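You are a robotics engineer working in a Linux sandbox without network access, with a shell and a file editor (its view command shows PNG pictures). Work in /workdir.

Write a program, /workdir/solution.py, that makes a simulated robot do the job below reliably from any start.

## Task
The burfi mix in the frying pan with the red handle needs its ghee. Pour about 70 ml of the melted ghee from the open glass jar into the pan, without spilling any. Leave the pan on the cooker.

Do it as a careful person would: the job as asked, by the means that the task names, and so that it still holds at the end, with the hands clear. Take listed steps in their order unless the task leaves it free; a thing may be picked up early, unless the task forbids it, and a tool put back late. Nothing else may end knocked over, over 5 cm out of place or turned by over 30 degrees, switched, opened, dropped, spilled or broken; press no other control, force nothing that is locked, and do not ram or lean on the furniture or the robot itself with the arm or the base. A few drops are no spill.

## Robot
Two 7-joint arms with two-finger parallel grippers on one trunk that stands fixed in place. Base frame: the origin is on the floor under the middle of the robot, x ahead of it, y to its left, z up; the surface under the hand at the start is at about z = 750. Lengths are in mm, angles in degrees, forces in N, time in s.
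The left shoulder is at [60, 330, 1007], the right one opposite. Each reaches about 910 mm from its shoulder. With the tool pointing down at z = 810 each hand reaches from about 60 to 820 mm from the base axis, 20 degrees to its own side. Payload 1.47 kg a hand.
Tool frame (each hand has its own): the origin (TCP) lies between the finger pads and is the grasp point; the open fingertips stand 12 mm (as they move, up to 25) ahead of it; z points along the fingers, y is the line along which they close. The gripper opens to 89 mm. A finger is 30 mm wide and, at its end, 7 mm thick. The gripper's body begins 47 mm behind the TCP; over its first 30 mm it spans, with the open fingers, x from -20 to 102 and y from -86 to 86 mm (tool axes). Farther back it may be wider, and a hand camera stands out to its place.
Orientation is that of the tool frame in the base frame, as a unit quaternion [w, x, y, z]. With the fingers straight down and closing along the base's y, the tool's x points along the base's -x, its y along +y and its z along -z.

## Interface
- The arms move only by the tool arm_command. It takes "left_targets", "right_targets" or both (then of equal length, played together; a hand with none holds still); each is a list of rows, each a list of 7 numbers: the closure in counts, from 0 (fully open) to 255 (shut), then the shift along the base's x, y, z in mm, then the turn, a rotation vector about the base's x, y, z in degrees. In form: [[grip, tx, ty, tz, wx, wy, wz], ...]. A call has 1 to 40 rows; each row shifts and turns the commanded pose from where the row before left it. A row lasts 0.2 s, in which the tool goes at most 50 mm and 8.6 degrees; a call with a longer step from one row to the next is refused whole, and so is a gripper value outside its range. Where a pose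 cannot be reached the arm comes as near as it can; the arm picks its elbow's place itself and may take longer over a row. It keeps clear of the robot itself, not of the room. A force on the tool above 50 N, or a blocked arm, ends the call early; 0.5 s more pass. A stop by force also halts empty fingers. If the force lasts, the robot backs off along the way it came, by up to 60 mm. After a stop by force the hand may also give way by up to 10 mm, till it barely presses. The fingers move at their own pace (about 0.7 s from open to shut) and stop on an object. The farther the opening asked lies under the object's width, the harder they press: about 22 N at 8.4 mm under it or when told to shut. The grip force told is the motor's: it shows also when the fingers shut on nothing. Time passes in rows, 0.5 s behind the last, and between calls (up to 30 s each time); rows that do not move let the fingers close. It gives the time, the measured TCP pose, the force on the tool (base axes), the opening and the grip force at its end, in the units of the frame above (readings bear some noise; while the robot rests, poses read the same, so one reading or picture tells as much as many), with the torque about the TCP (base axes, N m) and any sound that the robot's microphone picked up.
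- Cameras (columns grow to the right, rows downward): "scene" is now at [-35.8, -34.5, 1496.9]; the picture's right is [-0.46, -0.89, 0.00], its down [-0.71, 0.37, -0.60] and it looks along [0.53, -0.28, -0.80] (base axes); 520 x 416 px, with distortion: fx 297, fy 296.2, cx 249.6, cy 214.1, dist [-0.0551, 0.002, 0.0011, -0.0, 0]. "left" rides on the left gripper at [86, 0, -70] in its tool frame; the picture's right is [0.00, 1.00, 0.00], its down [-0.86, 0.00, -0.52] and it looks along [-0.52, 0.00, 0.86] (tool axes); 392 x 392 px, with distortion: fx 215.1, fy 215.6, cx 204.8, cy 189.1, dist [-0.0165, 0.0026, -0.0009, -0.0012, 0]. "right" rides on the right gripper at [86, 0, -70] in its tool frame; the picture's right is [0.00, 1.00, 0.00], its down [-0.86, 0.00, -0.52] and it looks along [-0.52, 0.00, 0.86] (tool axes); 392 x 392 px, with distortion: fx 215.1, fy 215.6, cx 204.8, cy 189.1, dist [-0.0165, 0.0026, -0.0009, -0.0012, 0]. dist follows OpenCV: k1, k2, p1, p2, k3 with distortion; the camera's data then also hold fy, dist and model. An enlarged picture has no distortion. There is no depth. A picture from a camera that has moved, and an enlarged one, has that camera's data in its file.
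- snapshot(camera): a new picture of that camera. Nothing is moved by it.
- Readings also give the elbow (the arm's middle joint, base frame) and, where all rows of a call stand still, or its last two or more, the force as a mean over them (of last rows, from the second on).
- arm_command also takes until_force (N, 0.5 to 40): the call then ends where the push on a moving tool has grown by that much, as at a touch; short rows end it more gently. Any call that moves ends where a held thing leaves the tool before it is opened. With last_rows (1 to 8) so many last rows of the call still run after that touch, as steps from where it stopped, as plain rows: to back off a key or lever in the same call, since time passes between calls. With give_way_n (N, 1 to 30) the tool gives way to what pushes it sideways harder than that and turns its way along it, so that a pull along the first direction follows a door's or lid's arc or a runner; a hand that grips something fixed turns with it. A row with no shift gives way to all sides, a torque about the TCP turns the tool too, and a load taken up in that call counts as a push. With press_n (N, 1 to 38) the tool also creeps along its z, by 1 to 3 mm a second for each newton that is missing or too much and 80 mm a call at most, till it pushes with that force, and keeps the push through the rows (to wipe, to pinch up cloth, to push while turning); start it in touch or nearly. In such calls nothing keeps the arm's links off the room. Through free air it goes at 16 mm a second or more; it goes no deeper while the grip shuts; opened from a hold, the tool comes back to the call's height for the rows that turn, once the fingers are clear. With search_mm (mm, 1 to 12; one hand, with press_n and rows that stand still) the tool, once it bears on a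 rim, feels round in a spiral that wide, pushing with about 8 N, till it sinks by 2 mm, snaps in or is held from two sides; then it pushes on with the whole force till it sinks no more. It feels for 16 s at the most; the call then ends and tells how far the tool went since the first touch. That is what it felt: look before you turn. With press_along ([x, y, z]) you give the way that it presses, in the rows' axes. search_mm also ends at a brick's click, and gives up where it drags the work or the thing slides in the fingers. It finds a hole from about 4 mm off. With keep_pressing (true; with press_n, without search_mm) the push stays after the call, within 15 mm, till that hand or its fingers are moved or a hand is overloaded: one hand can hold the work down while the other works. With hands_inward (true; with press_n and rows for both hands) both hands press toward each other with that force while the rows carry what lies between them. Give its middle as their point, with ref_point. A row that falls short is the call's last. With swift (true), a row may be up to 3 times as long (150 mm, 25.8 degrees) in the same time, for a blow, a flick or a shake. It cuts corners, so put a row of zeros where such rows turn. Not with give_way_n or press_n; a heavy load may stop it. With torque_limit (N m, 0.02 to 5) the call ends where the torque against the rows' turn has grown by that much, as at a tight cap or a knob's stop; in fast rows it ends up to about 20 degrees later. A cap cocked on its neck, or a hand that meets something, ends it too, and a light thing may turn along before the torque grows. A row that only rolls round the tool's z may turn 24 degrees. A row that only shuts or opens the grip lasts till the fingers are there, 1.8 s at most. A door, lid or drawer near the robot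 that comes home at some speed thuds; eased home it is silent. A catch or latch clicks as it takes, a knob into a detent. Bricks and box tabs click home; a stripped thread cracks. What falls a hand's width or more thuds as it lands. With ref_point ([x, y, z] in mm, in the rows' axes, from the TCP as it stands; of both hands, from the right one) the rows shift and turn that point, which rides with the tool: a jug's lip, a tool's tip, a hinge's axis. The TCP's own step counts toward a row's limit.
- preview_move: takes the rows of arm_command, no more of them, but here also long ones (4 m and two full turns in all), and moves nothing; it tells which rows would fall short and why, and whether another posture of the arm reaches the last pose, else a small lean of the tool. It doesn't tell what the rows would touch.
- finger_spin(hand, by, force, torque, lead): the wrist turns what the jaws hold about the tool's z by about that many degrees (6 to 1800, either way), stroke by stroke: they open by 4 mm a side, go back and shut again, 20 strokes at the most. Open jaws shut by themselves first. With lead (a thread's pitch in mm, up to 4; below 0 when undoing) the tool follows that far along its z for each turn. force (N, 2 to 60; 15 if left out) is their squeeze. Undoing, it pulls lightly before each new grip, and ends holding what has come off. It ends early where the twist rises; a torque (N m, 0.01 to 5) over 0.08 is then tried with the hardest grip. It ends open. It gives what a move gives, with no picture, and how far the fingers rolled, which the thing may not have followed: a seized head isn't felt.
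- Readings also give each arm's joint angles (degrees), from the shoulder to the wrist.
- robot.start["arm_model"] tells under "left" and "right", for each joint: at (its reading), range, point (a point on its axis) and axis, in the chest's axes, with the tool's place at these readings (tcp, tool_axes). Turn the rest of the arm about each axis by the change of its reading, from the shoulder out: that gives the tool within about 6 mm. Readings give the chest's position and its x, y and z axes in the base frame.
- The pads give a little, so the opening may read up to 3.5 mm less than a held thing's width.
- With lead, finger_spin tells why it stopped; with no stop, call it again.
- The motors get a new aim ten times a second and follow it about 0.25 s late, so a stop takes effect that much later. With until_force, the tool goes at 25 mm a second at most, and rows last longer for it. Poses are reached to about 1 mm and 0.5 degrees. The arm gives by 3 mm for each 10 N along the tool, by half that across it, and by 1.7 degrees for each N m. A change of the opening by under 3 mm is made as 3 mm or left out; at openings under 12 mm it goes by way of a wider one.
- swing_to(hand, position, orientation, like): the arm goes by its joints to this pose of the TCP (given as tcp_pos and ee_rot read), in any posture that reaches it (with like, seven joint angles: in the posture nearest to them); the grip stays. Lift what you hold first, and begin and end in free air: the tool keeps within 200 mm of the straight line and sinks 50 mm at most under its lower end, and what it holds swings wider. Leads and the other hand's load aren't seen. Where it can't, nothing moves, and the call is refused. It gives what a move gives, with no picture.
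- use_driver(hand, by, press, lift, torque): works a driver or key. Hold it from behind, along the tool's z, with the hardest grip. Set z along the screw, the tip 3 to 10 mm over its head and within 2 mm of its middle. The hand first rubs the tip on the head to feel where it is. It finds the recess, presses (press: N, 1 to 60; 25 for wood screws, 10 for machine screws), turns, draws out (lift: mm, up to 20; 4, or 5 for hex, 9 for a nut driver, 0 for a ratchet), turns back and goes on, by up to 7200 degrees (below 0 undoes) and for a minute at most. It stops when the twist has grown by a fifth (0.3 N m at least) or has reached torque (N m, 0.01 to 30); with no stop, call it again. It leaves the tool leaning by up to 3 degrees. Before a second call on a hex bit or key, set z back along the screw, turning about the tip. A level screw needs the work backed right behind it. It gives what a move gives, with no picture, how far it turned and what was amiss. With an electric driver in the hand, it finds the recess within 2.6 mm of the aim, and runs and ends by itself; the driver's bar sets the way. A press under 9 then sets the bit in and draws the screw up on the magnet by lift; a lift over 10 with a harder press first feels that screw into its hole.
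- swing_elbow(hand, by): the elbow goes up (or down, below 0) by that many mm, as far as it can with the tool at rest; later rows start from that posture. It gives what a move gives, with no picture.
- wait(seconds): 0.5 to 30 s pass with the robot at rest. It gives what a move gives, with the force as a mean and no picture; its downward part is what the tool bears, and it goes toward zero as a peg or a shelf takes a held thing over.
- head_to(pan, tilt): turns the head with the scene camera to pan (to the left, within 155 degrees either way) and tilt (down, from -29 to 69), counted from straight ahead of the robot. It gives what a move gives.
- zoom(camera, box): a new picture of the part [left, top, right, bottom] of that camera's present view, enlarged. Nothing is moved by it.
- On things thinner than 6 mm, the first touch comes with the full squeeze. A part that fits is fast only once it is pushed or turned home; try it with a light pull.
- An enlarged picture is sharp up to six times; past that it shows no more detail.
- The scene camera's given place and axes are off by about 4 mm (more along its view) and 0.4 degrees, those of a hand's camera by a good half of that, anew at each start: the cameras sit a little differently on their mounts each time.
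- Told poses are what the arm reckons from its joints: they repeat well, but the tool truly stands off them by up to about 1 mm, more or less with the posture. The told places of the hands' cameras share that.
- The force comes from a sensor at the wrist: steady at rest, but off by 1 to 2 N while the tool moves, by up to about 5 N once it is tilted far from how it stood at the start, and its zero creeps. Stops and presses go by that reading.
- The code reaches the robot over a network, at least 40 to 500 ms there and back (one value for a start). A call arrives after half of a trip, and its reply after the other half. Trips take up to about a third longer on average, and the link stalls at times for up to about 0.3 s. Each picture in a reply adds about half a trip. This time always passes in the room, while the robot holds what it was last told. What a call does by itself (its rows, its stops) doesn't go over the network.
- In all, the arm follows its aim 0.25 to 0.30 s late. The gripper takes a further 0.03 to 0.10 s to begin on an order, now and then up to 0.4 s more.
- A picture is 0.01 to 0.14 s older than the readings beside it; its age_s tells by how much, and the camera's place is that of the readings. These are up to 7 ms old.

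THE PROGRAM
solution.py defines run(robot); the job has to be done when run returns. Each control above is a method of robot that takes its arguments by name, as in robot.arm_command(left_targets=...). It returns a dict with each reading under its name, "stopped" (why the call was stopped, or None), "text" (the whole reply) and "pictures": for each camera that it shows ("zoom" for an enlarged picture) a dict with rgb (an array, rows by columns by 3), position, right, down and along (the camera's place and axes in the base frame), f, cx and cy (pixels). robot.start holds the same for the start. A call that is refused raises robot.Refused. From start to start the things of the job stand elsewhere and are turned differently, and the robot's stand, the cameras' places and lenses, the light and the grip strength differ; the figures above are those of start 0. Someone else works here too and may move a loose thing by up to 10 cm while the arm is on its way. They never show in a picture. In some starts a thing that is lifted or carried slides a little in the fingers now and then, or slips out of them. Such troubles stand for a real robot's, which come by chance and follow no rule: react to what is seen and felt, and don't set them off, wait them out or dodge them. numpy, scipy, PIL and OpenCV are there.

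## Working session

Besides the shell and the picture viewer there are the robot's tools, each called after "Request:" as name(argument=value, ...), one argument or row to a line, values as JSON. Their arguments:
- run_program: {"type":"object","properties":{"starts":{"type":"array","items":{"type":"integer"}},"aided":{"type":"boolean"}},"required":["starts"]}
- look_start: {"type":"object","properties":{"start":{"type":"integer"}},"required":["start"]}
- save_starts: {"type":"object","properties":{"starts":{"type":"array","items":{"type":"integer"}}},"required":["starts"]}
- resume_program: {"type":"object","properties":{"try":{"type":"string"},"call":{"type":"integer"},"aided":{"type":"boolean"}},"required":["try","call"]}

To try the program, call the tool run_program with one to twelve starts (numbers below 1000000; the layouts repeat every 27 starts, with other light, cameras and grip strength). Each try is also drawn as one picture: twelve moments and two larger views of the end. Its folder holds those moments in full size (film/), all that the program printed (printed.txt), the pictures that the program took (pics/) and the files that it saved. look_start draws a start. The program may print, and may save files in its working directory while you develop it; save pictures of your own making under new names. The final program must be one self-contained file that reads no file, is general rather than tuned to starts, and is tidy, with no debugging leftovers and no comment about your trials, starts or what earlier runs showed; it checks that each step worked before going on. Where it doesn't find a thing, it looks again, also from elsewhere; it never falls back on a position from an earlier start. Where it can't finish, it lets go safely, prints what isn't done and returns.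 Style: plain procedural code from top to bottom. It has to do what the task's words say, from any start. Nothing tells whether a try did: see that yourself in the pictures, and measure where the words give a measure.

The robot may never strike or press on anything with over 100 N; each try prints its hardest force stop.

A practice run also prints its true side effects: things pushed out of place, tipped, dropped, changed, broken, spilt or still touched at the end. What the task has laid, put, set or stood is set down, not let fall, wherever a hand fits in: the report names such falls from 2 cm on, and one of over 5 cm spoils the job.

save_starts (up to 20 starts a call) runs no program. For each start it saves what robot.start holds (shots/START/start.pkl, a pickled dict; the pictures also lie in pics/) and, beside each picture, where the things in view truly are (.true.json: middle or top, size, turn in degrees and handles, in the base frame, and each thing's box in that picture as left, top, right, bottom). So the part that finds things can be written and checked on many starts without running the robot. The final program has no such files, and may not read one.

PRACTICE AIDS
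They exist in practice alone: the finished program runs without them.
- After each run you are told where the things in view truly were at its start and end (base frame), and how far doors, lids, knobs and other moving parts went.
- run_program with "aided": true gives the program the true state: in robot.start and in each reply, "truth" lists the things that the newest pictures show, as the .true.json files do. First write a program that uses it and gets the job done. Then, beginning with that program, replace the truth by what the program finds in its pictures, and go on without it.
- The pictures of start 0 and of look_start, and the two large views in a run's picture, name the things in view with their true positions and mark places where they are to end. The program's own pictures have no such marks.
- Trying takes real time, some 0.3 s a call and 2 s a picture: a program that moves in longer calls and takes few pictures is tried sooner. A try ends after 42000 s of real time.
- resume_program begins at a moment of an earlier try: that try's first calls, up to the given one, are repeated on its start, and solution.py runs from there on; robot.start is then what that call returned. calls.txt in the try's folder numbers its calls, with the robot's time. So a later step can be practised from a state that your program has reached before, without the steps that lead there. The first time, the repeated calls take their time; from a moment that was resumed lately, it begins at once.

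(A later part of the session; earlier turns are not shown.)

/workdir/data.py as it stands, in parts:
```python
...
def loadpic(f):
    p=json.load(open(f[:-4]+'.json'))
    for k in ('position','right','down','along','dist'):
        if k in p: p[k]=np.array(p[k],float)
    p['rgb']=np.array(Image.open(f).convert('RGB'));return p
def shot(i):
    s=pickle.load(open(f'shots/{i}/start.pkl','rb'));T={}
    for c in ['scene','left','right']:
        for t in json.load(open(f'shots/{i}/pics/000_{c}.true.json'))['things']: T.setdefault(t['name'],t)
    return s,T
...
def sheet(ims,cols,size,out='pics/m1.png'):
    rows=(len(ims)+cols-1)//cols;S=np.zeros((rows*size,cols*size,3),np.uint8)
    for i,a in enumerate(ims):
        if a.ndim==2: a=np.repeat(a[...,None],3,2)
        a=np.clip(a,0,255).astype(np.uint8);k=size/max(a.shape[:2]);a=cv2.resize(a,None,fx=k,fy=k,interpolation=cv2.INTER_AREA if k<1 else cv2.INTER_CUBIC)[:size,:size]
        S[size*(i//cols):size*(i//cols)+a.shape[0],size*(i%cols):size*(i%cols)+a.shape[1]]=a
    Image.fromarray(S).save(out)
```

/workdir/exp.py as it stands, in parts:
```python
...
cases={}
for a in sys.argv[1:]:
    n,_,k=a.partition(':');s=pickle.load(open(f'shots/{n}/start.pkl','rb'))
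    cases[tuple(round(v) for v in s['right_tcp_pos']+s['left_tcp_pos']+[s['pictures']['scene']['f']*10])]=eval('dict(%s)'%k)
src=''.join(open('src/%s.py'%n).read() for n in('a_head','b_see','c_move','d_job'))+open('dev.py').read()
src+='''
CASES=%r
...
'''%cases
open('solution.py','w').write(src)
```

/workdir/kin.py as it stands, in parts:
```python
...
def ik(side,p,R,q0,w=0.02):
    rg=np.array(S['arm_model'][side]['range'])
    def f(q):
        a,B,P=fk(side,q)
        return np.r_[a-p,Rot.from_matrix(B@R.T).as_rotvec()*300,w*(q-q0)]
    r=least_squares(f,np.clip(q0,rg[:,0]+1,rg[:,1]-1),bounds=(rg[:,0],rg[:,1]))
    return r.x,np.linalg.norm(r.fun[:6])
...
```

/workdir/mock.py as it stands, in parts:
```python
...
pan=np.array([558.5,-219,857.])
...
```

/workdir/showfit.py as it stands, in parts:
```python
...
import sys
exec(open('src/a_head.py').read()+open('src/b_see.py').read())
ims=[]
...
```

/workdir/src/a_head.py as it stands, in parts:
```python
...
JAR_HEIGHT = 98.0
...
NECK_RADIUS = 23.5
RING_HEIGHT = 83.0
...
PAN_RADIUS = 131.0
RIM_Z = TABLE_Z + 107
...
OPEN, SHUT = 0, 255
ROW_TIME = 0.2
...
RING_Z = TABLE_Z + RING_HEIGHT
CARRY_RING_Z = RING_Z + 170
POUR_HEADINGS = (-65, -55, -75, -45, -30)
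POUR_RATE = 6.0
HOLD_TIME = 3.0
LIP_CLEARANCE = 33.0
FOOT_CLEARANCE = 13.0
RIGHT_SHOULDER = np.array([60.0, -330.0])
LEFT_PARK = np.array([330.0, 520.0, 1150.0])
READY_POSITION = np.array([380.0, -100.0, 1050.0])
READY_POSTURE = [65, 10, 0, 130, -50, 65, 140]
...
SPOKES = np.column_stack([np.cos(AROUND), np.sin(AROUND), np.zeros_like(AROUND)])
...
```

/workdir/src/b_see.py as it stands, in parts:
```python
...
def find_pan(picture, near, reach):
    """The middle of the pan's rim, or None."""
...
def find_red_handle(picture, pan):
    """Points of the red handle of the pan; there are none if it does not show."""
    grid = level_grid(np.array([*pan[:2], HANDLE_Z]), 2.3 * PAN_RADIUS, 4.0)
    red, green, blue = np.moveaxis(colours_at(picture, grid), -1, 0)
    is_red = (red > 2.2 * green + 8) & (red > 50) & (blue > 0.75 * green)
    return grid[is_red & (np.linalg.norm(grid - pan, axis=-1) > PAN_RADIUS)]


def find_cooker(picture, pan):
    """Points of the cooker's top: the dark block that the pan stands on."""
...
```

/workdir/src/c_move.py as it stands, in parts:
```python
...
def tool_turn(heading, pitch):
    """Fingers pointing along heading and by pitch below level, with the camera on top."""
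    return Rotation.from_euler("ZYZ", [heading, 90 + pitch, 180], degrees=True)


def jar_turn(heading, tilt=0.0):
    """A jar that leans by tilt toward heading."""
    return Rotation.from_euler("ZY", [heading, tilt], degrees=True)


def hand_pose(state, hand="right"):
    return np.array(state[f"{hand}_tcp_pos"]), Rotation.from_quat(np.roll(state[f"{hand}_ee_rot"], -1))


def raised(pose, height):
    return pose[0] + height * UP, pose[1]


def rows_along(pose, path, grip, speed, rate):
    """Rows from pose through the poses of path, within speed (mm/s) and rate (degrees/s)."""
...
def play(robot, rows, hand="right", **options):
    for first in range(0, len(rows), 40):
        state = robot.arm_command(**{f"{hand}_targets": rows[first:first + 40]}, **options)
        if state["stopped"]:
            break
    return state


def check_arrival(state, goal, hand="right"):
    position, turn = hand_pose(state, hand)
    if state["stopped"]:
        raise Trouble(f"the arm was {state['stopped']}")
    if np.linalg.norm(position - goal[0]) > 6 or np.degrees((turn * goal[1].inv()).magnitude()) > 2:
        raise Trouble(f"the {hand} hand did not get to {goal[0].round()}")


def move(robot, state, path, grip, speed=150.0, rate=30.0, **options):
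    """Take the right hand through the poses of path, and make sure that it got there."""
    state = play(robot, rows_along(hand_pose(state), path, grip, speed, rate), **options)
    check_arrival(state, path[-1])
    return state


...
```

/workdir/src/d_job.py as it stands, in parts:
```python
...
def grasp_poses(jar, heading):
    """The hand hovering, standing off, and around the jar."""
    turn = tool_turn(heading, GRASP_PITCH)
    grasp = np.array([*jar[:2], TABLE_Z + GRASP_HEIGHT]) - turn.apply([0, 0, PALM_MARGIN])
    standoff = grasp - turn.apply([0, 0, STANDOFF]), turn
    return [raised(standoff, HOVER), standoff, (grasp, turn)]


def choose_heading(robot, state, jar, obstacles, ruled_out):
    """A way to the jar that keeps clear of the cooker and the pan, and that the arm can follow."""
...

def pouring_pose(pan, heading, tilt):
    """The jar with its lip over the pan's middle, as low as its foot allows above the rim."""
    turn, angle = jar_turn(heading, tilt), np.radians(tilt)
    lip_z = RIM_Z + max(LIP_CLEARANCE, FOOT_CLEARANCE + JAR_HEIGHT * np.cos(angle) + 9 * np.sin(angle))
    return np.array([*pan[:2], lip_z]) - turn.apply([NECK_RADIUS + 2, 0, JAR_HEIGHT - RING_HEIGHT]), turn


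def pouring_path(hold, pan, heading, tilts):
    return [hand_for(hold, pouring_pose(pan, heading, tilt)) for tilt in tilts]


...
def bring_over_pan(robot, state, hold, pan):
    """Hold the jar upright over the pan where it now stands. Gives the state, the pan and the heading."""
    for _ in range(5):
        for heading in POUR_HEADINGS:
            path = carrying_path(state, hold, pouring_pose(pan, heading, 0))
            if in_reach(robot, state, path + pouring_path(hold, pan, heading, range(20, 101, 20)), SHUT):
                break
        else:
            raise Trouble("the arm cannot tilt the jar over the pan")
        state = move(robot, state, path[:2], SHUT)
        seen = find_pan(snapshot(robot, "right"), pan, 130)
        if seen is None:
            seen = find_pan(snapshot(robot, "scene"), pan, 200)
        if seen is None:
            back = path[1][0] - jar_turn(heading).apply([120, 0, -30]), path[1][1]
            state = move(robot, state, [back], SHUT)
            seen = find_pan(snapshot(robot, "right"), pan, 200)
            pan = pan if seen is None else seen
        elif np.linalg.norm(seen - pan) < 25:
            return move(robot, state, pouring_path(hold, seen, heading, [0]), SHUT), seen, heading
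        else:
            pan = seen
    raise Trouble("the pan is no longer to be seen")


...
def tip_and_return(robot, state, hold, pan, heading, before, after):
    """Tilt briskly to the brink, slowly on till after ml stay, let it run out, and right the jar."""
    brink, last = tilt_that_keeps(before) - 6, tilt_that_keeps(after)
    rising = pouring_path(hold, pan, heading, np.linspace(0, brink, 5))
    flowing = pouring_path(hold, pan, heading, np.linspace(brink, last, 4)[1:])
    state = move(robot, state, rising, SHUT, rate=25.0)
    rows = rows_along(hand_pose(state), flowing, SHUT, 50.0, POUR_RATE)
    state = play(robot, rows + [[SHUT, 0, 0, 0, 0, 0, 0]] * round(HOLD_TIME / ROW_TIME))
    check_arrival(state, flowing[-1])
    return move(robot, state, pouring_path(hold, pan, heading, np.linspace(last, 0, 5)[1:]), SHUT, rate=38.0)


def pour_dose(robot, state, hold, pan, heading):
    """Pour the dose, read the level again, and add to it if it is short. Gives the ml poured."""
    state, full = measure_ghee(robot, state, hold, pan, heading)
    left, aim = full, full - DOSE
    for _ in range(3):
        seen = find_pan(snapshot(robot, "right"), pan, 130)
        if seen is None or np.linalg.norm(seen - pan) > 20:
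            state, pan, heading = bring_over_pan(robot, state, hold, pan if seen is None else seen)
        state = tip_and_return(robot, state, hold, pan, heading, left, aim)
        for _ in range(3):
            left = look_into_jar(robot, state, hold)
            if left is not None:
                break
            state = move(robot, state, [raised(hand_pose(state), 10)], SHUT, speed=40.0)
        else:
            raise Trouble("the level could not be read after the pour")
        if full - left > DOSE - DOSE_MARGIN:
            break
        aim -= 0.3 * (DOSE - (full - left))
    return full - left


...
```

View /workdir/pics/m1.png

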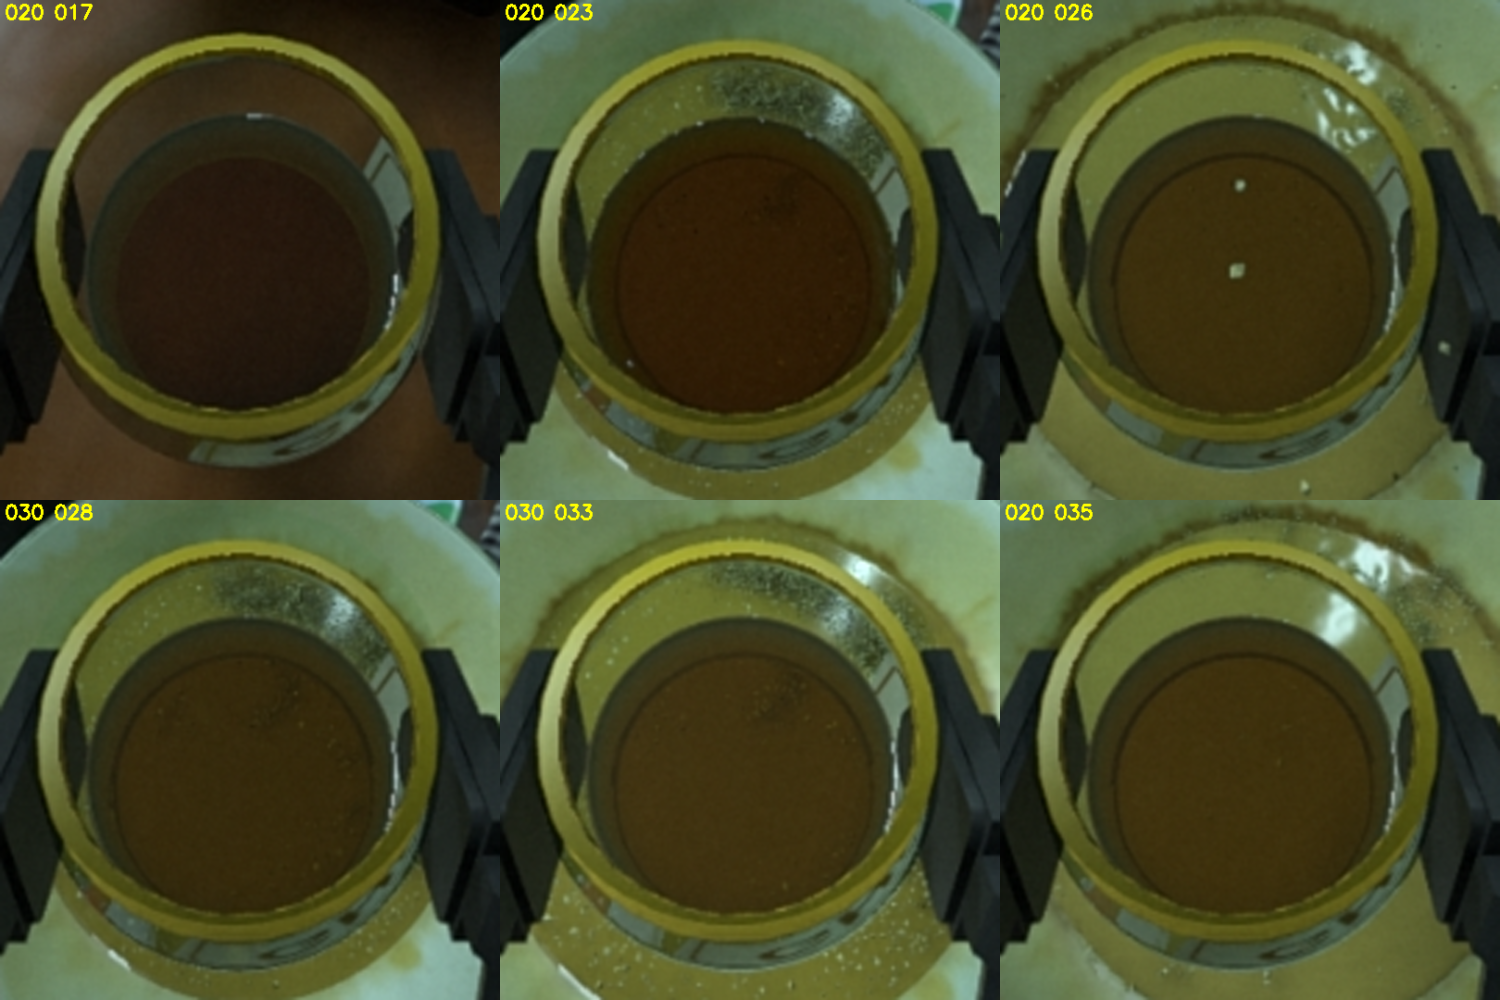

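```bash
cd /workdir && cp -r src src_v1 && python3 - <<'EOF'
import re
a=open('src/a_head.py').read()
a=a.replace("CARRY_RING_Z = RING_Z + 170\n","CARRY_RING_Z = RIM_Z + 105 + RING_HEIGHT\n")
a=a.replace("FOOT_CLEARANCE = 13.0\n","FOOT_CLEARANCE = 13.0\nLOOK_SETBACK = 80.0  # how far the upright jar stays short of the pan's middle, to leave the rim in view\nLOWEST_FROM_TILT = 56.0\n")
open('src/a_head.py','w').write(a)
d=open('src/d_job.py').read()
i=d.index("def pouring_pose(");j=d.index("def pouring_path(")
d=d[:i]+'''def pouring_pose(pan, heading, tilt):
    """The jar well clear of the pan while upright; as it tilts, its lip comes down over the pan's middle."""
    turn, angle = jar_turn(heading, tilt), np.radians(tilt)
    lip_z = RIM_Z + max(LIP_CLEARANCE, FOOT_CLEARANCE + JAR_HEIGHT * np.cos(angle) + 9 * np.sin(angle))
    low = np.array([*pan[:2], lip_z]) - turn.apply([NECK_RADIUS + 2, 0, JAR_HEIGHT - RING_HEIGHT])
    high = np.array([*pan[:2], CARRY_RING_Z]) - jar_turn(heading).apply([LOOK_SETBACK, 0, 0])
    return high + (low - high) * min(tilt / LOWEST_FROM_TILT, 1) ** 2, turn


'''+d[j:]
d=d.replace('''        state = move(robot, state, path[:2], SHUT)
        seen = find_pan''','''        state = move(robot, state, path, SHUT)
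        seen = find_pan''')
d=d.replace('''            back = path[1][0] - jar_turn(heading).apply([120, 0, -30]), path[1][1]
''','''            back = path[-1][0] - jar_turn(heading).apply([100, 0, 0]), path[-1][1]
''')
d=d.replace('''            return move(robot, state, pouring_path(hold, seen, heading, [0]), SHUT), seen, heading
''','''            return state, seen, heading
''')
i=d.index("    rising = pouring_path(");j=d.index("def pour_dose(")
d=d[:i]+'''    rising = pouring_path(hold, pan, heading, np.linspace(0, brink, 7)[1:])
    flowing = pouring_path(hold, pan, heading, np.linspace(brink, last, 4)[1:])
    righting = pouring_path(hold, pan, heading, np.linspace(last, 0, 7)[1:])
    state = play(robot, rows_along(hand_pose(state), rising, SHUT, 170.0, 28.0)
                 + rows_along(rising[-1], flowing, SHUT, 50.0, POUR_RATE))
    check_arrival(state, flowing[-1])
    state = play(robot, [[SHUT, 0, 0, 0, 0, 0, 0]] * round(HOLD_TIME / ROW_TIME)
                 + rows_along(hand_pose(state), righting, SHUT, 200.0, 38.0))
    check_arrival(state, righting[-1])
    return state


'''+d[j:]
open('src/d_job.py','w').write(d)
EOF
cat mock.py | head -70; cat tik.py | head -40
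```

```text
import pickle,numpy as np
exec(''.join(open('src/%s.py'%n).read() for n in('a_head','b_see','c_move','d_job')))
L=pickle.load(open('runs/013_start0/dev.pkl','rb'))
hold,home=[b for n,a,b in L if n=='=pick_up_jar'][0]
print(hold['ring'],hold['turn'].as_euler('ZYZ',degrees=True))
pan=np.array([558.5,-219,857.])
class R:
    def __init__(s,pose): s.p,s.t=pose;s.c=0
    def st(s): return dict(right_tcp_pos=s.p.tolist(),right_ee_rot=np.roll(s.t.as_quat(),1).tolist(),stopped=None,right_opening=66,right_grasp_force=20)
    def arm_command(s,right_targets,**k):
        for r in right_targets:
            assert np.linalg.norm(r[1:4])<=50 and np.linalg.norm(r[4:])<=8.6,r
            s.p=s.p+r[1:4];s.t=Rotation.from_rotvec(r[4:],degrees=True)*s.t
            ring,turn=jar_pose(s.st(),hold);lip=ring+turn.apply([25.5,0,15])
            s.log.append('%.0f:%.0f,%.0f,%.0f'%(np.degrees(np.arccos(turn.apply(UP)[2].clip(-1,1))),*(lip-pan)))
        s.log.append('|');return s.st()
r=R(pouring_path(hold,pan,-65,[0])[0]);r.log=[]
tip_and_return(r,r.st(),hold,pan,-65,126,56);print(' '.join(r.log))
for v in(130,110,90,60,40,30,20):print(v,round(tilt_that_keeps(v),1),end='; ')
from kin import *
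np.set_printoptions(precision=0,suppress=True,linewidth=200)
print(np.array(S['arm_model']['right']['range']).T)
G=np.array([0,0,802.]);R0=ori(0,31);G=G-3*R0[:,2];lipT=R0.T@(np.array([26,0,848])-G)
for pan in [(383,-72),(454,-169),(540,-160),(627,-218),(688,-72),(660,-110),(688,-257)]:
  for psi in (-50,-65,-80):
    q=np.array([48.2, 6.4, -10.0, 131.5, -81.3, 52.7, 128.9]);es=[];qs=[]
    for t in (0,15,30,45,60,70,80,90,100,110):
        Rt=ori(psi,31+t);a=np.radians(t);lip=np.r_[pan,max(890,870+98*np.cos(a)+9*np.sin(a))]
        q,e=ik('right',lip-Rt@lipT,Rt,q);es.append(e);qs.append(q)
    print(pan,psi,'err',np.array(es),'maxstep',round(abs(np.diff(qs,axis=0)).max()),qs[0],qs[-1])
```

```bash
cd /workdir && cat kin.py && cat > tchain.py <<'EOF'
import kin,pickle,numpy as np
from data import shot
exec(''.join(open('src/%s.py'%n).read() for n in('a_head','b_see','c_move','d_job')))
np.set_printoptions(precision=0,suppress=True,linewidth=200)
def follow(q,a,path):
    worst=0
    for b in path:
        n=int(max(np.linalg.norm(b[0]-a[0])/30,np.degrees((b[1]*a[1].inv()).magnitude())/8))+1
        rv=(b[1]*a[1].inv()).as_rotvec()
        for k in range(1,n+1):
            q,e=kin.ik('right',a[0]+(b[0]-a[0])*k/n,(Rotation.from_rotvec(rv*k/n)*a[1]).as_matrix(),q);worst=max(worst,e)
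        a=b
    return q,worst
for i in range(27):
    s,T=shot(i);pic=s['pictures']['scene']
    pan=find_pan(pic,np.array([450,-60.]),400)
    if pan is None or 'ghee jar' not in T: print(i,'hidden');continue
    jar=np.r_[T['ghee jar']['middle'][:2],RING_Z]
    obstacles=np.vstack([pan+PAN_RADIUS*SPOKES,find_red_handle(pic,pan),find_cooker(pic,pan)])
    ready=READY_POSITION,tool_turn(-20,50);q0,_=kin.ik('right',ready[0],ready[1].as_matrix(),np.array(READY_POSTURE,float))
    tried=[]
    def in_reach(r,st,path,g):
        global Q
        Q,e=follow(q0,ready,path);tried.append(round(e));return e<3
    try: h=choose_heading(None,None,jar,obstacles,[])
    except Trouble: print(i,'NO',tried);continue
    g=grasp_poses(jar,h)[-1];hold=dict(ring=g[1].inv().apply(jar-g[0]),turn=g[1].inv()*jar_turn(h))
    up=raised(g,CARRY_RING_Z-RING_Z)
    es=[follow(Q,up,pouring_path(hold,pan,ph,range(0,101,10)))[1] for ph in POUR_HEADINGS[:3]]
    print(i,jar[:2],pan[:2],h,tried,np.array(es))
EOF
python3 tchain.py
```

```text
import numpy as np, pickle
from scipy.spatial.transform import Rotation as Rot
from scipy.optimize import least_squares
S=pickle.load(open('shots/0/start.pkl','rb'))
def fk(side,q):
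    m=S['arm_model'][side]
    R=np.eye(3);t=np.zeros(3);P=[]
    for i in range(7):
        p=np.array(m['point'][i]);a=np.array(m['axis'][i]);a=a/np.linalg.norm(a)
        P.append(R@p+t+[0,0,1007])
        Ri=Rot.from_rotvec(a*np.radians(q[i]-m['at'][i])).as_matrix()
        t=R@(p-Ri@p)+t;R=R@Ri
    return R@np.array(m['tcp'])+t+[0,0,1007],R@np.array(m['tool_axes']).T,np.array(P)
def ori(psi,phi):
    a,b=np.radians([psi,phi])
    z=np.array([np.cos(b)*np.cos(a),np.cos(b)*np.sin(a),-np.sin(b)]);x=np.array([np.sin(b)*np.cos(a),np.sin(b)*np.sin(a),np.cos(b)])
    return np.column_stack([x,np.cross(z,x),z])
def ik(side,p,R,q0,w=0.02):
    rg=np.array(S['arm_model'][side]['range'])
    def f(q):
        a,B,P=fk(side,q)
        return np.r_[a-p,Rot.from_matrix(B@R.T).as_rotvec()*300,w*(q-q0)]
    r=least_squares(f,np.clip(q0,rg[:,0]+1,rg[:,1]-1),bounds=(rg[:,0],rg[:,1]))
    return r.x,np.linalg.norm(r.fun[:6])
if __name__=='__main__':
    np.set_printoptions(precision=0,suppress=True,linewidth=200)
    for side in ('left','right'):
        print(side,fk(side,np.zeros(7)))
    q0=np.array([50,-20,0,100,0,100,50.])
    for jar in [(238,-51),(290,-57),(253,164),(330,60),(436,84),(413,207)]:
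        for psi in (-30,0,30,60):
            for phi in (30,45):
                q,e=ik('right',np.array([*jar,805]),ori(psi,phi),q0)
                P=fk('right',q)[2]
                print(jar,psi,phi,q,round(e),'elbow',P[3],'wrist',P[5])Traceback (most recent call last):
  File "/workdir/tchain.py", line 18, in <module>
    jar=np.r_[T['ghee jar']['middle'][:2],RING_Z]
              ~~~~~~~~~~~~~^^^^^^^^^^
KeyError: 'middle'
```

```bash
cd /workdir && python3 -c "
from data import *
print(shot(0)[1]['ghee jar'])" && sed -i "s/T\['ghee jar'\]\['middle'\]/[v for k,v in T['ghee jar'].items() if k.startswith('middle')][0]/" tchain.py && python3 tchain.py
```

```text
{'name': 'ghee jar', 'centre': [290.0, -57.0, 799.0], 'size': [68.0, 68.0, 98.0], 'yaw': -170.0, 'tilt': 0, 'foot_top_z': [750.0, 848.0], 'box': [182, 269, 213, 307]}Traceback (most recent call last):
  File "/workdir/tchain.py", line 18, in <module>
    jar=np.r_[[v for k,v in T['ghee jar'].items() if k.startswith('middle')][0][:2],RING_Z]
              ~~~~~~~~~~~~~~~~~~~~~~~~~~~~~~~~~~~~~~~~~~~~~~~~~~~~~~~~~~~~~~^^^
IndexError: list index out of range
```

```bash
cd /workdir && sed -i "s/k.startswith('middle')/k=='centre'/" tchain.py && python3 tchain.py
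```

```text
0 [290. -57.] [ 553. -213.] -15 [0] [0. 0. 0.]
1 [357.  80.] [ 597. -158.] -10 [0] [0. 0. 0.]
2 [310.  24.] [ 569. -152.] -20 [0] [0. 0. 0.]
3 [326.  23.] [ 526. -198.] -40 [0] [0. 0. 0.]
4 [333.  65.] [ 545. -184.] -10 [0] [0. 0. 0.]
5 [340. 105.] [ 526. -164.] -10 [0] [0. 0. 0.]
6 [368. 133.] [ 526. -155.] -10 [0] [0. 0. 0.]
7 [257. 103.] [ 565. -168.] 0 [0] [0. 0. 0.]
8 [361.  71.] [ 484. -142.] -40 [0] [0. 0. 0.]
9 [433.  68.] [ 611. -264.] -20 [0] [0. 0. 0.]
10 [308.  76.] [592. -63.] -20 [0] [ 0.  0. 16.]
11 [253. 164.] [391. -67.] 5 [0] [0. 0. 0.]
12 [436.  84.] [ 556. -198.] -45 [0] [0. 0. 0.]
13 [389.  37.] [ 590. -176.] -60 [0] [0. 0. 0.]
14 [360. 164.] [ 588. -180.] -5 [0] [0. 0. 0.]
15 [377.  65.] [ 500. -136.] -55 [0] [0. 0. 0.]
16 [238. -51.] [ 586. -104.] -10 [0] [0. 0. 0.]
17 [243. 121.] [ 450. -166.] 5 [0] [0. 0. 0.]
18 [348. 137.] [ 606. -140.] -5 [0] [0. 0. 0.]
19 [367. 164.] [ 528. -122.] -5 [0] [0. 0. 0.]
20 [318.  68.] [ 562. -185.] -15 [0] [0. 0. 0.]
21 [263. 113.] [ 530. -198.] 0 [0] [0. 0. 0.]
22 [326. 105.] [ 526. -118.] -15 [0] [0. 0. 0.]
23 [413. 207.] [ 564. -132.] -10 [0] [0. 0. 0.]
24 [312.  28.] [ 636. -214.] -10 [0] [0. 0. 0.]
25 [338.  76.] [ 700. -166.] -10 [0] [ 0.  4. 13.]
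26 [419.  68.] [ 508. -152.] -40 [0] [0. 0. 0.]
```

```bash
cd /workdir && python3 - <<'EOF'
s=open('exp.py').read()
s=s.replace("for a in sys.argv[1:]:\n","ALL=''\nfor a in sys.argv[1:]:\n    if a[0]=='*': ALL='globals().update(dict(%s))\\n'%a[2:];continue\n")
s=s.replace("open('solution.py','w').write(src)","open('solution.py','w').write(src+ALL)")
open('exp.py','w').write(s)
EOF
python3 exp.py "*:DRY=1" && python3 -m py_compile solution.py && tail -2 solution.py && cat showdev.py
```

```text
    for _ in range(WAIT//20): robot.wait(seconds=20)
globals().update(dict(DRY=1))
import pickle,sys,numpy as np
np.set_printoptions(precision=1,suppress=True,linewidth=200)
for run in sys.argv[2:]:
    L=pickle.load(open(run+'/dev.pkl','rb'));o=[]
    for n,a,b in L:
        if n[0]=='!' and (sys.argv[1]=='v' or n!='!move'): o.append(f'{n}@{a} {b[:90]}')
        elif n[0]=='=' and n not in('=move','=pick_up_jar','=bring_over_pan') and (sys.argv[1]=='v' or n in('=choose_heading','=look_into_jar','=tilt_that_keeps','=put_back')):
            o.append(f'{n[1:].replace("find_","").replace("look_into_jar","V").replace("tilt_that_keeps","T").replace("choose_heading","H")}{"@%.0f"%a if n!="=tilt_that_keeps" else ""} '+(str(round(b,1)) if isinstance(b,float) else str(b)))
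        elif n=='arm_command' and b['stopped']: o.append(f"STOP@{b['clock']} z{b['right_tcp_pos'][2]} "+b['stopped'][35:45])
    print(run,'; '.join(o))
```

Request:
run_program(
  starts=[1011,1005],
)

```text
start 1011: the program ran to its end; ended at 53 s after 40 calls; force stops 0; side effects: none; picture: runs/031_start1011/film.png
truly, at the start (base frame, mm): ghee jar middle [436.0, 84.0, 799.0], turned -95.0 degrees; frying pan middle [588.0, -164.0, 854.0], turned 43.0 degrees; minus key middle [414.0, -25.0, 811.0], slid to -0.0 (shut 0.0, open 0.0); ghee jar lid middle [370.0, 210.0, 757.0], turned 90.0 degrees; plus key middle [414.0, -48.0, 811.0], slid to -0.0 (shut 0.0, open 0.0); mixer jar lid middle [378.0, 325.0, 769.0], turned 90.0 degrees; wooden paddle middle [482.0, 312.0, 755.0], turned 90.0 degrees; heat key middle [414.0, -252.0, 811.0], slid to -0.0 (shut 0.0, open 0.0); power key middle [414.0, -275.0, 811.0], slid to -0.0 (shut 0.0, open 0.0); speed knob middle [384.0, 427.0, 800.0], turned to 0.0 degrees (shut 0.0, open 120.0); burfi portion middle [568.0, 349.0, 771.0]; white plate middle [649.0, 155.0, 760.0], turned 90.0 degrees
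truly, at the end (base frame, mm): ghee jar middle [439.0, 85.0, 799.0], turned -98.0 degrees; frying pan middle [588.0, -164.0, 854.0], turned 43.0 degrees; ghee jar lid middle [370.0, 210.0, 757.0], turned 90.0 degrees; minus key middle [414.0, -25.0, 811.0], slid to -0.0 (shut 0.0, open 0.0); plus key middle [414.0, -48.0, 811.0], slid to -0.0 (shut 0.0, open 0.0); wooden paddle middle [482.0, 312.0, 755.0], turned 90.0 degrees; mixer jar lid middle [378.0, 325.0, 769.0], turned 90.0 degrees; white plate middle [649.0, 155.0, 760.0], turned 90.0 degrees; burfi portion middle [568.0, 349.0, 771.0]; speed knob middle [384.0, 427.0, 800.0], turned to 0.0 degrees (shut 0.0, open 120.0); mixer grinder middle [434.0, 513.0, 816.0], turned -30.0 degrees; wooden board middle [625.0, 375.0, 756.0], turned 93.0 degrees; induction cooker middle [582.0, -150.0, 781.0], turned 90.0 degrees; burfi portion middle [623.0, 407.0, 772.0]; burfi portion middle [678.0, 358.0, 771.0]; heat key middle [414.0, -252.0, 811.0], slid to -0.0 (shut 0.0, open 0.0)
truly, parts that move: minus key slides from 0 (shut) to 0 (open) mm: -0 at the start, -0 to -0 on the way, -0 at the end; plus key slides from 0 (shut) to 0 (open) mm: -0 at the start, -0 to -0 on the way, -0 at the end; heat key slides from 0 (shut) to 0 (open) mm: -0 at the start, -0 to -0 on the way, -0 at the end; power key slides from 0 (shut) to 0 (open) mm: -0 at the start, -0 to -0 on the way, -0 at the end; speed knob turns from 0 (shut) to 120 (open) degrees: 0 at the start, 0 to 0 on the way, 0 at the end
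Poured about 1 ml of ghee into the pan.

start 1005: the program ran to its end; ended at 81 s after 53 calls; force stops 0; side effects: none; picture: runs/031_start1005/film.png
truly, at the start (base frame, mm): ghee jar middle [368.0, 133.0, 799.0], turned 14.0 degrees; frying pan middle [573.0, -140.0, 854.0], turned 12.0 degrees; minus key middle [414.0, 25.0, 811.0], slid to -0.0 (shut 0.0, open 0.0); plus key middle [414.0, 2.0, 811.0], slid to -0.0 (shut 0.0, open 0.0); heat key middle [415.0, -202.0, 811.0], slid to -0.0 (shut 0.0, open 0.0); power key middle [415.0, -225.0, 811.0], slid to -0.0 (shut 0.0, open 0.0); ghee jar lid middle [370.0, 260.0, 757.0], turned 90.0 degrees
truly, at the end (base frame, mm): ghee jar middle [371.0, 137.0, 799.0], turned 7.0 degrees; frying pan middle [573.0, -140.0, 854.0], turned 12.0 degrees; minus key middle [414.0, 25.0, 811.0], slid to -0.0 (shut 0.0, open 0.0); ghee jar lid middle [370.0, 260.0, 757.0], turned 90.0 degrees; plus key middle [414.0, 2.0, 811.0], slid to -0.0 (shut 0.0, open 0.0); mixer jar lid middle [378.0, 375.0, 769.0], turned 90.0 degrees; wooden paddle middle [482.0, 363.0, 755.0], turned 90.0 degrees; speed knob middle [384.0, 477.0, 800.0], turned to 0.0 degrees (shut 0.0, open 120.0); mixer grinder middle [433.0, 563.0, 816.0], turned -30.0 degrees; white plate middle [649.0, 205.0, 760.0], turned 90.0 degrees; induction cooker middle [582.0, -100.0, 781.0], turned 90.0 degrees; burfi portion middle [567.0, 399.0, 771.0]
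truly, parts that move: minus key slides from 0 (shut) to 0 (open) mm: -0 at the start, -0 to -0 on the way, -0 at the end; plus key slides from 0 (shut) to 0 (open) mm: -0 at the start, -0 to -0 on the way, -0 at the end; heat key slides from 0 (shut) to 0 (open) mm: -0 at the start, -0 to -0 on the way, -0 at the end; power key slides from 0 (shut) to 0 (open) mm: -0 at the start, -0 to -0 on the way, -0 at the end; speed knob turns from 0 (shut) to 120 (open) degrees: 0 at the start, 0 to 0 on the way, 0 at the end
Poured about -0 ml of ghee into the pan.
```

```bash
cd /workdir && python3 showdev.py v runs/031_*; python3 showdev.py s runs/020_start1005 runs/020_start1011; python3 -c "
from data import *
ims=[]
for r in ('031_start1011','031_start1005'):
    fs=sorted(glob.glob(f'runs/{r}/pics/*_right.png'));zs=sorted(glob.glob(f'runs/{r}/pics/*_zoom.png'))
    for f in (fs[-8],fs[-4],zs[-4],zs[-3]):
        a=loadpic(f)['rgb'].copy();cv2.putText(a,r[9:]+' '+f[-13:-4],(5,20),0,.6,(255,255,0),2);ims.append(a)
sheet(ims,4,470)"
```

```text
runs/031_start1005 pan@3 [ 537.5 -161.5  857. ]; jar@3 [374.2 124.1 833. ]; H@11 -20; jar@14 [369.6 135.4 833. ]; jar@19 [367.5 136.1 833. ]; jar@23 [369.6 135.7 833. ]; held_ring@26 [371.8 137.1 828.2]; STOP@29.1 z882.4 held thing; H@33 -10; jar@35 [370.2 137.5 833. ]; jar@40 [368.8 137.7 833. ]; jar@44 [370.8 137.9 833. ]; held_ring@47 [372.8 139.5 828.4]; pan@55 [ 528.  -152.5  857. ]; held_ring@57 [ 493.2  -78.3 1044.2]; surface@57 [493.5 -78.8 995. ]; V@57 93.9; held_ring@60 [ 484.4  -85.6 1044.8]; surface@60 [485.  -85.8 995.8]; V@60 94.3; held_ring@62 [ 504.5  -75.  1045.2]; surface@62 [504.7 -75.6 996.1]; V@62 94.1; measure_ghee@62 (np.float64(94.11449260032713),); pan@62 [ 528.5 -152.   857. ]; tip_and_return@62 None; held_ring@62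 [ 504.5  -75.  1045.1]; surface@62 [504.8 -75.6 996. ]; V@62 94.1; STOP@73.9 z808.8  force on ; held_ring@74 [373.3 138.8 828.9]; jar@81 [372.5 139.5 833. ]; put_back@81 None
runs/031_start1011 pan@3 [ 554. -193.  857.]; jar@3 [430.8  85.4 833. ]; H@10 -60; jar@13 [437.6  85.  833. ]; jar@18 [437.7  86.5 833. ]; jar@22 [438.5  84.9 833. ]; held_ring@24 [441.3  85.3 828.2]; pan@31 [ 556.5 -199.   857. ]; held_ring@33 [ 522.2 -126.1 1044.9]; surface@33 [ 522.4 -126.4 1004.4]; V@33 120.8; held_ring@35 [ 512.7 -131.7 1044.7]; surface@35 [ 512.8 -132.2 1004.2]; V@35 120.8; held_ring@37 [ 532.7 -121.1 1045.1]; surface@37 [ 532.9 -121.9 1004.1]; V@37 119.5; measure_ghee@37 (np.float64(120.34382123367901),); pan@37 [ 556. -199.  857.]; tip_and_return@37 None; held_ring@37 [ 532.7 -121.1 1045.1]; surface@37 [ 532.9 -121.8 1004.1]; V@37 119.4; STOP@46.8 z807.3  force on ; held_ring@47 [441.4  85.  828.5]; jar@53 [440.9  86.3 833. ]; put_back@53 None
runs/020_start1005 H@11 -20; V@38 89.8; V@40 89.2; V@43 93.4; T 75.1; T 92.7; V@61 22.9; STOP@69.6 z822.9 force on t; put_back@76 None
runs/020_start1011 H@10 -60; V@34 119.6; V@36 119.5; V@39 119.1; T 69.5; T 84.1; V@55 46.5; STOP@63.5 z806.9  force on ; put_back@70 None
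```

View /workdir/pics/m1.png

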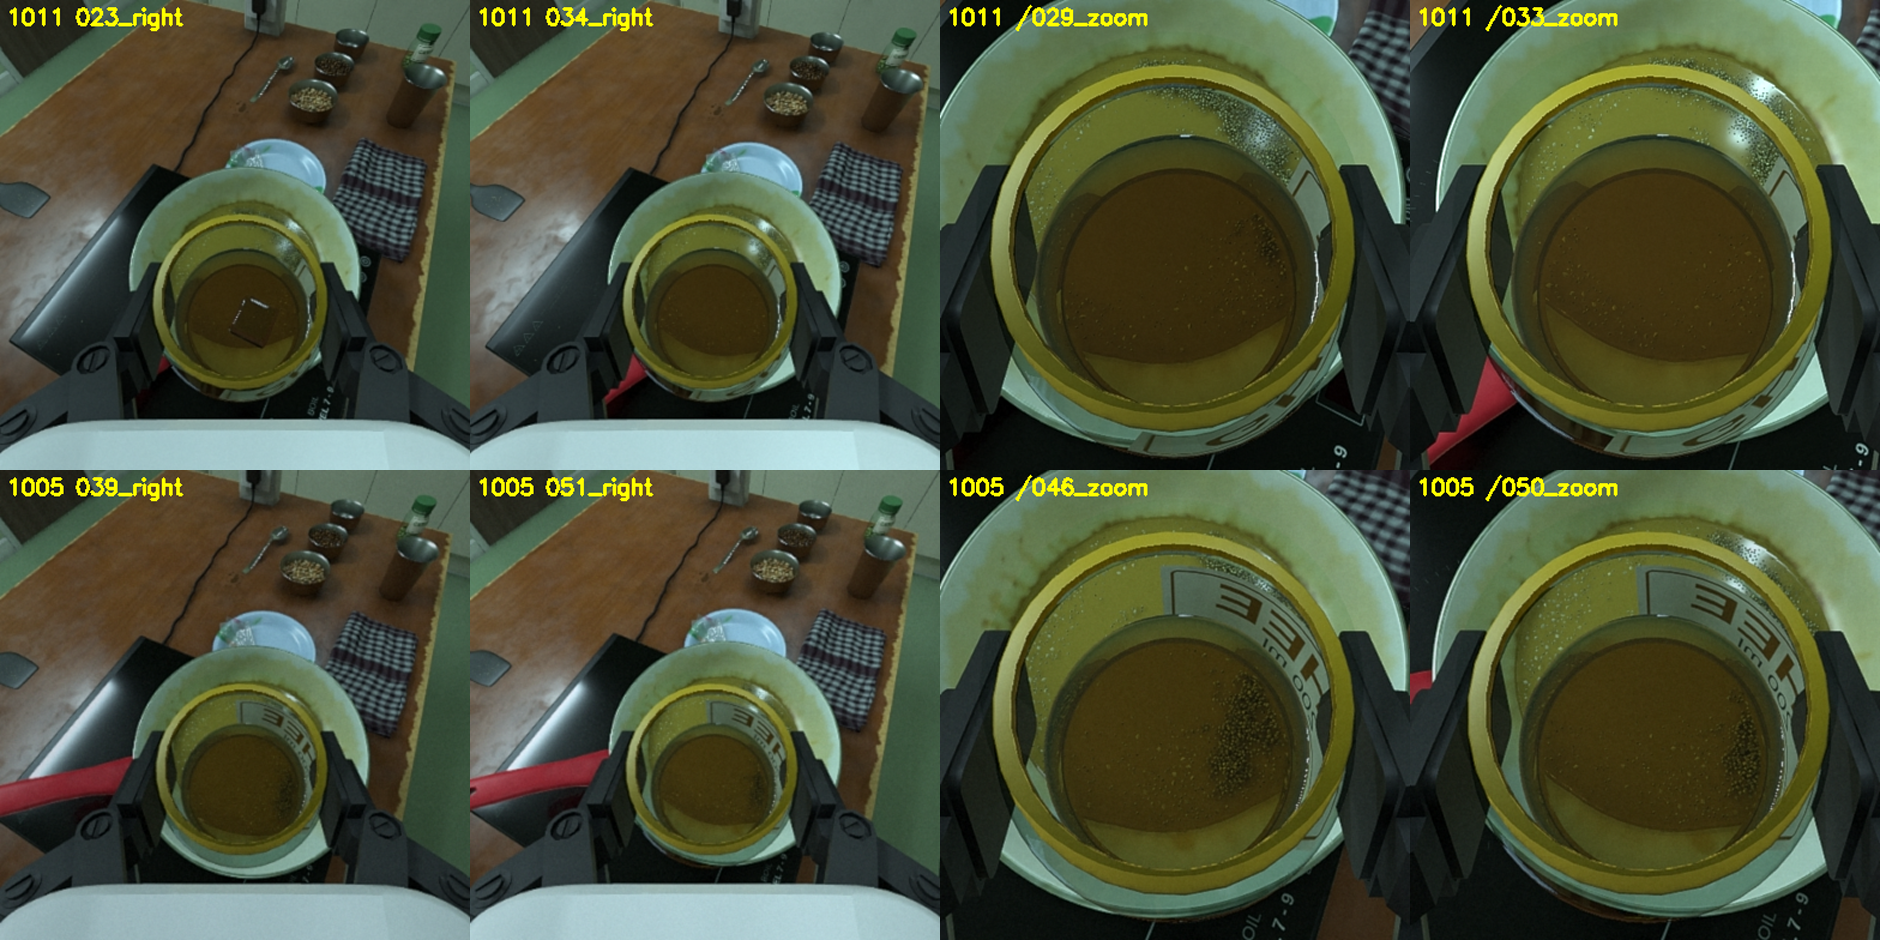

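```bash
cd /workdir && python3 exp.py && python3 -m py_compile solution.py
```

```text
(no output)
```

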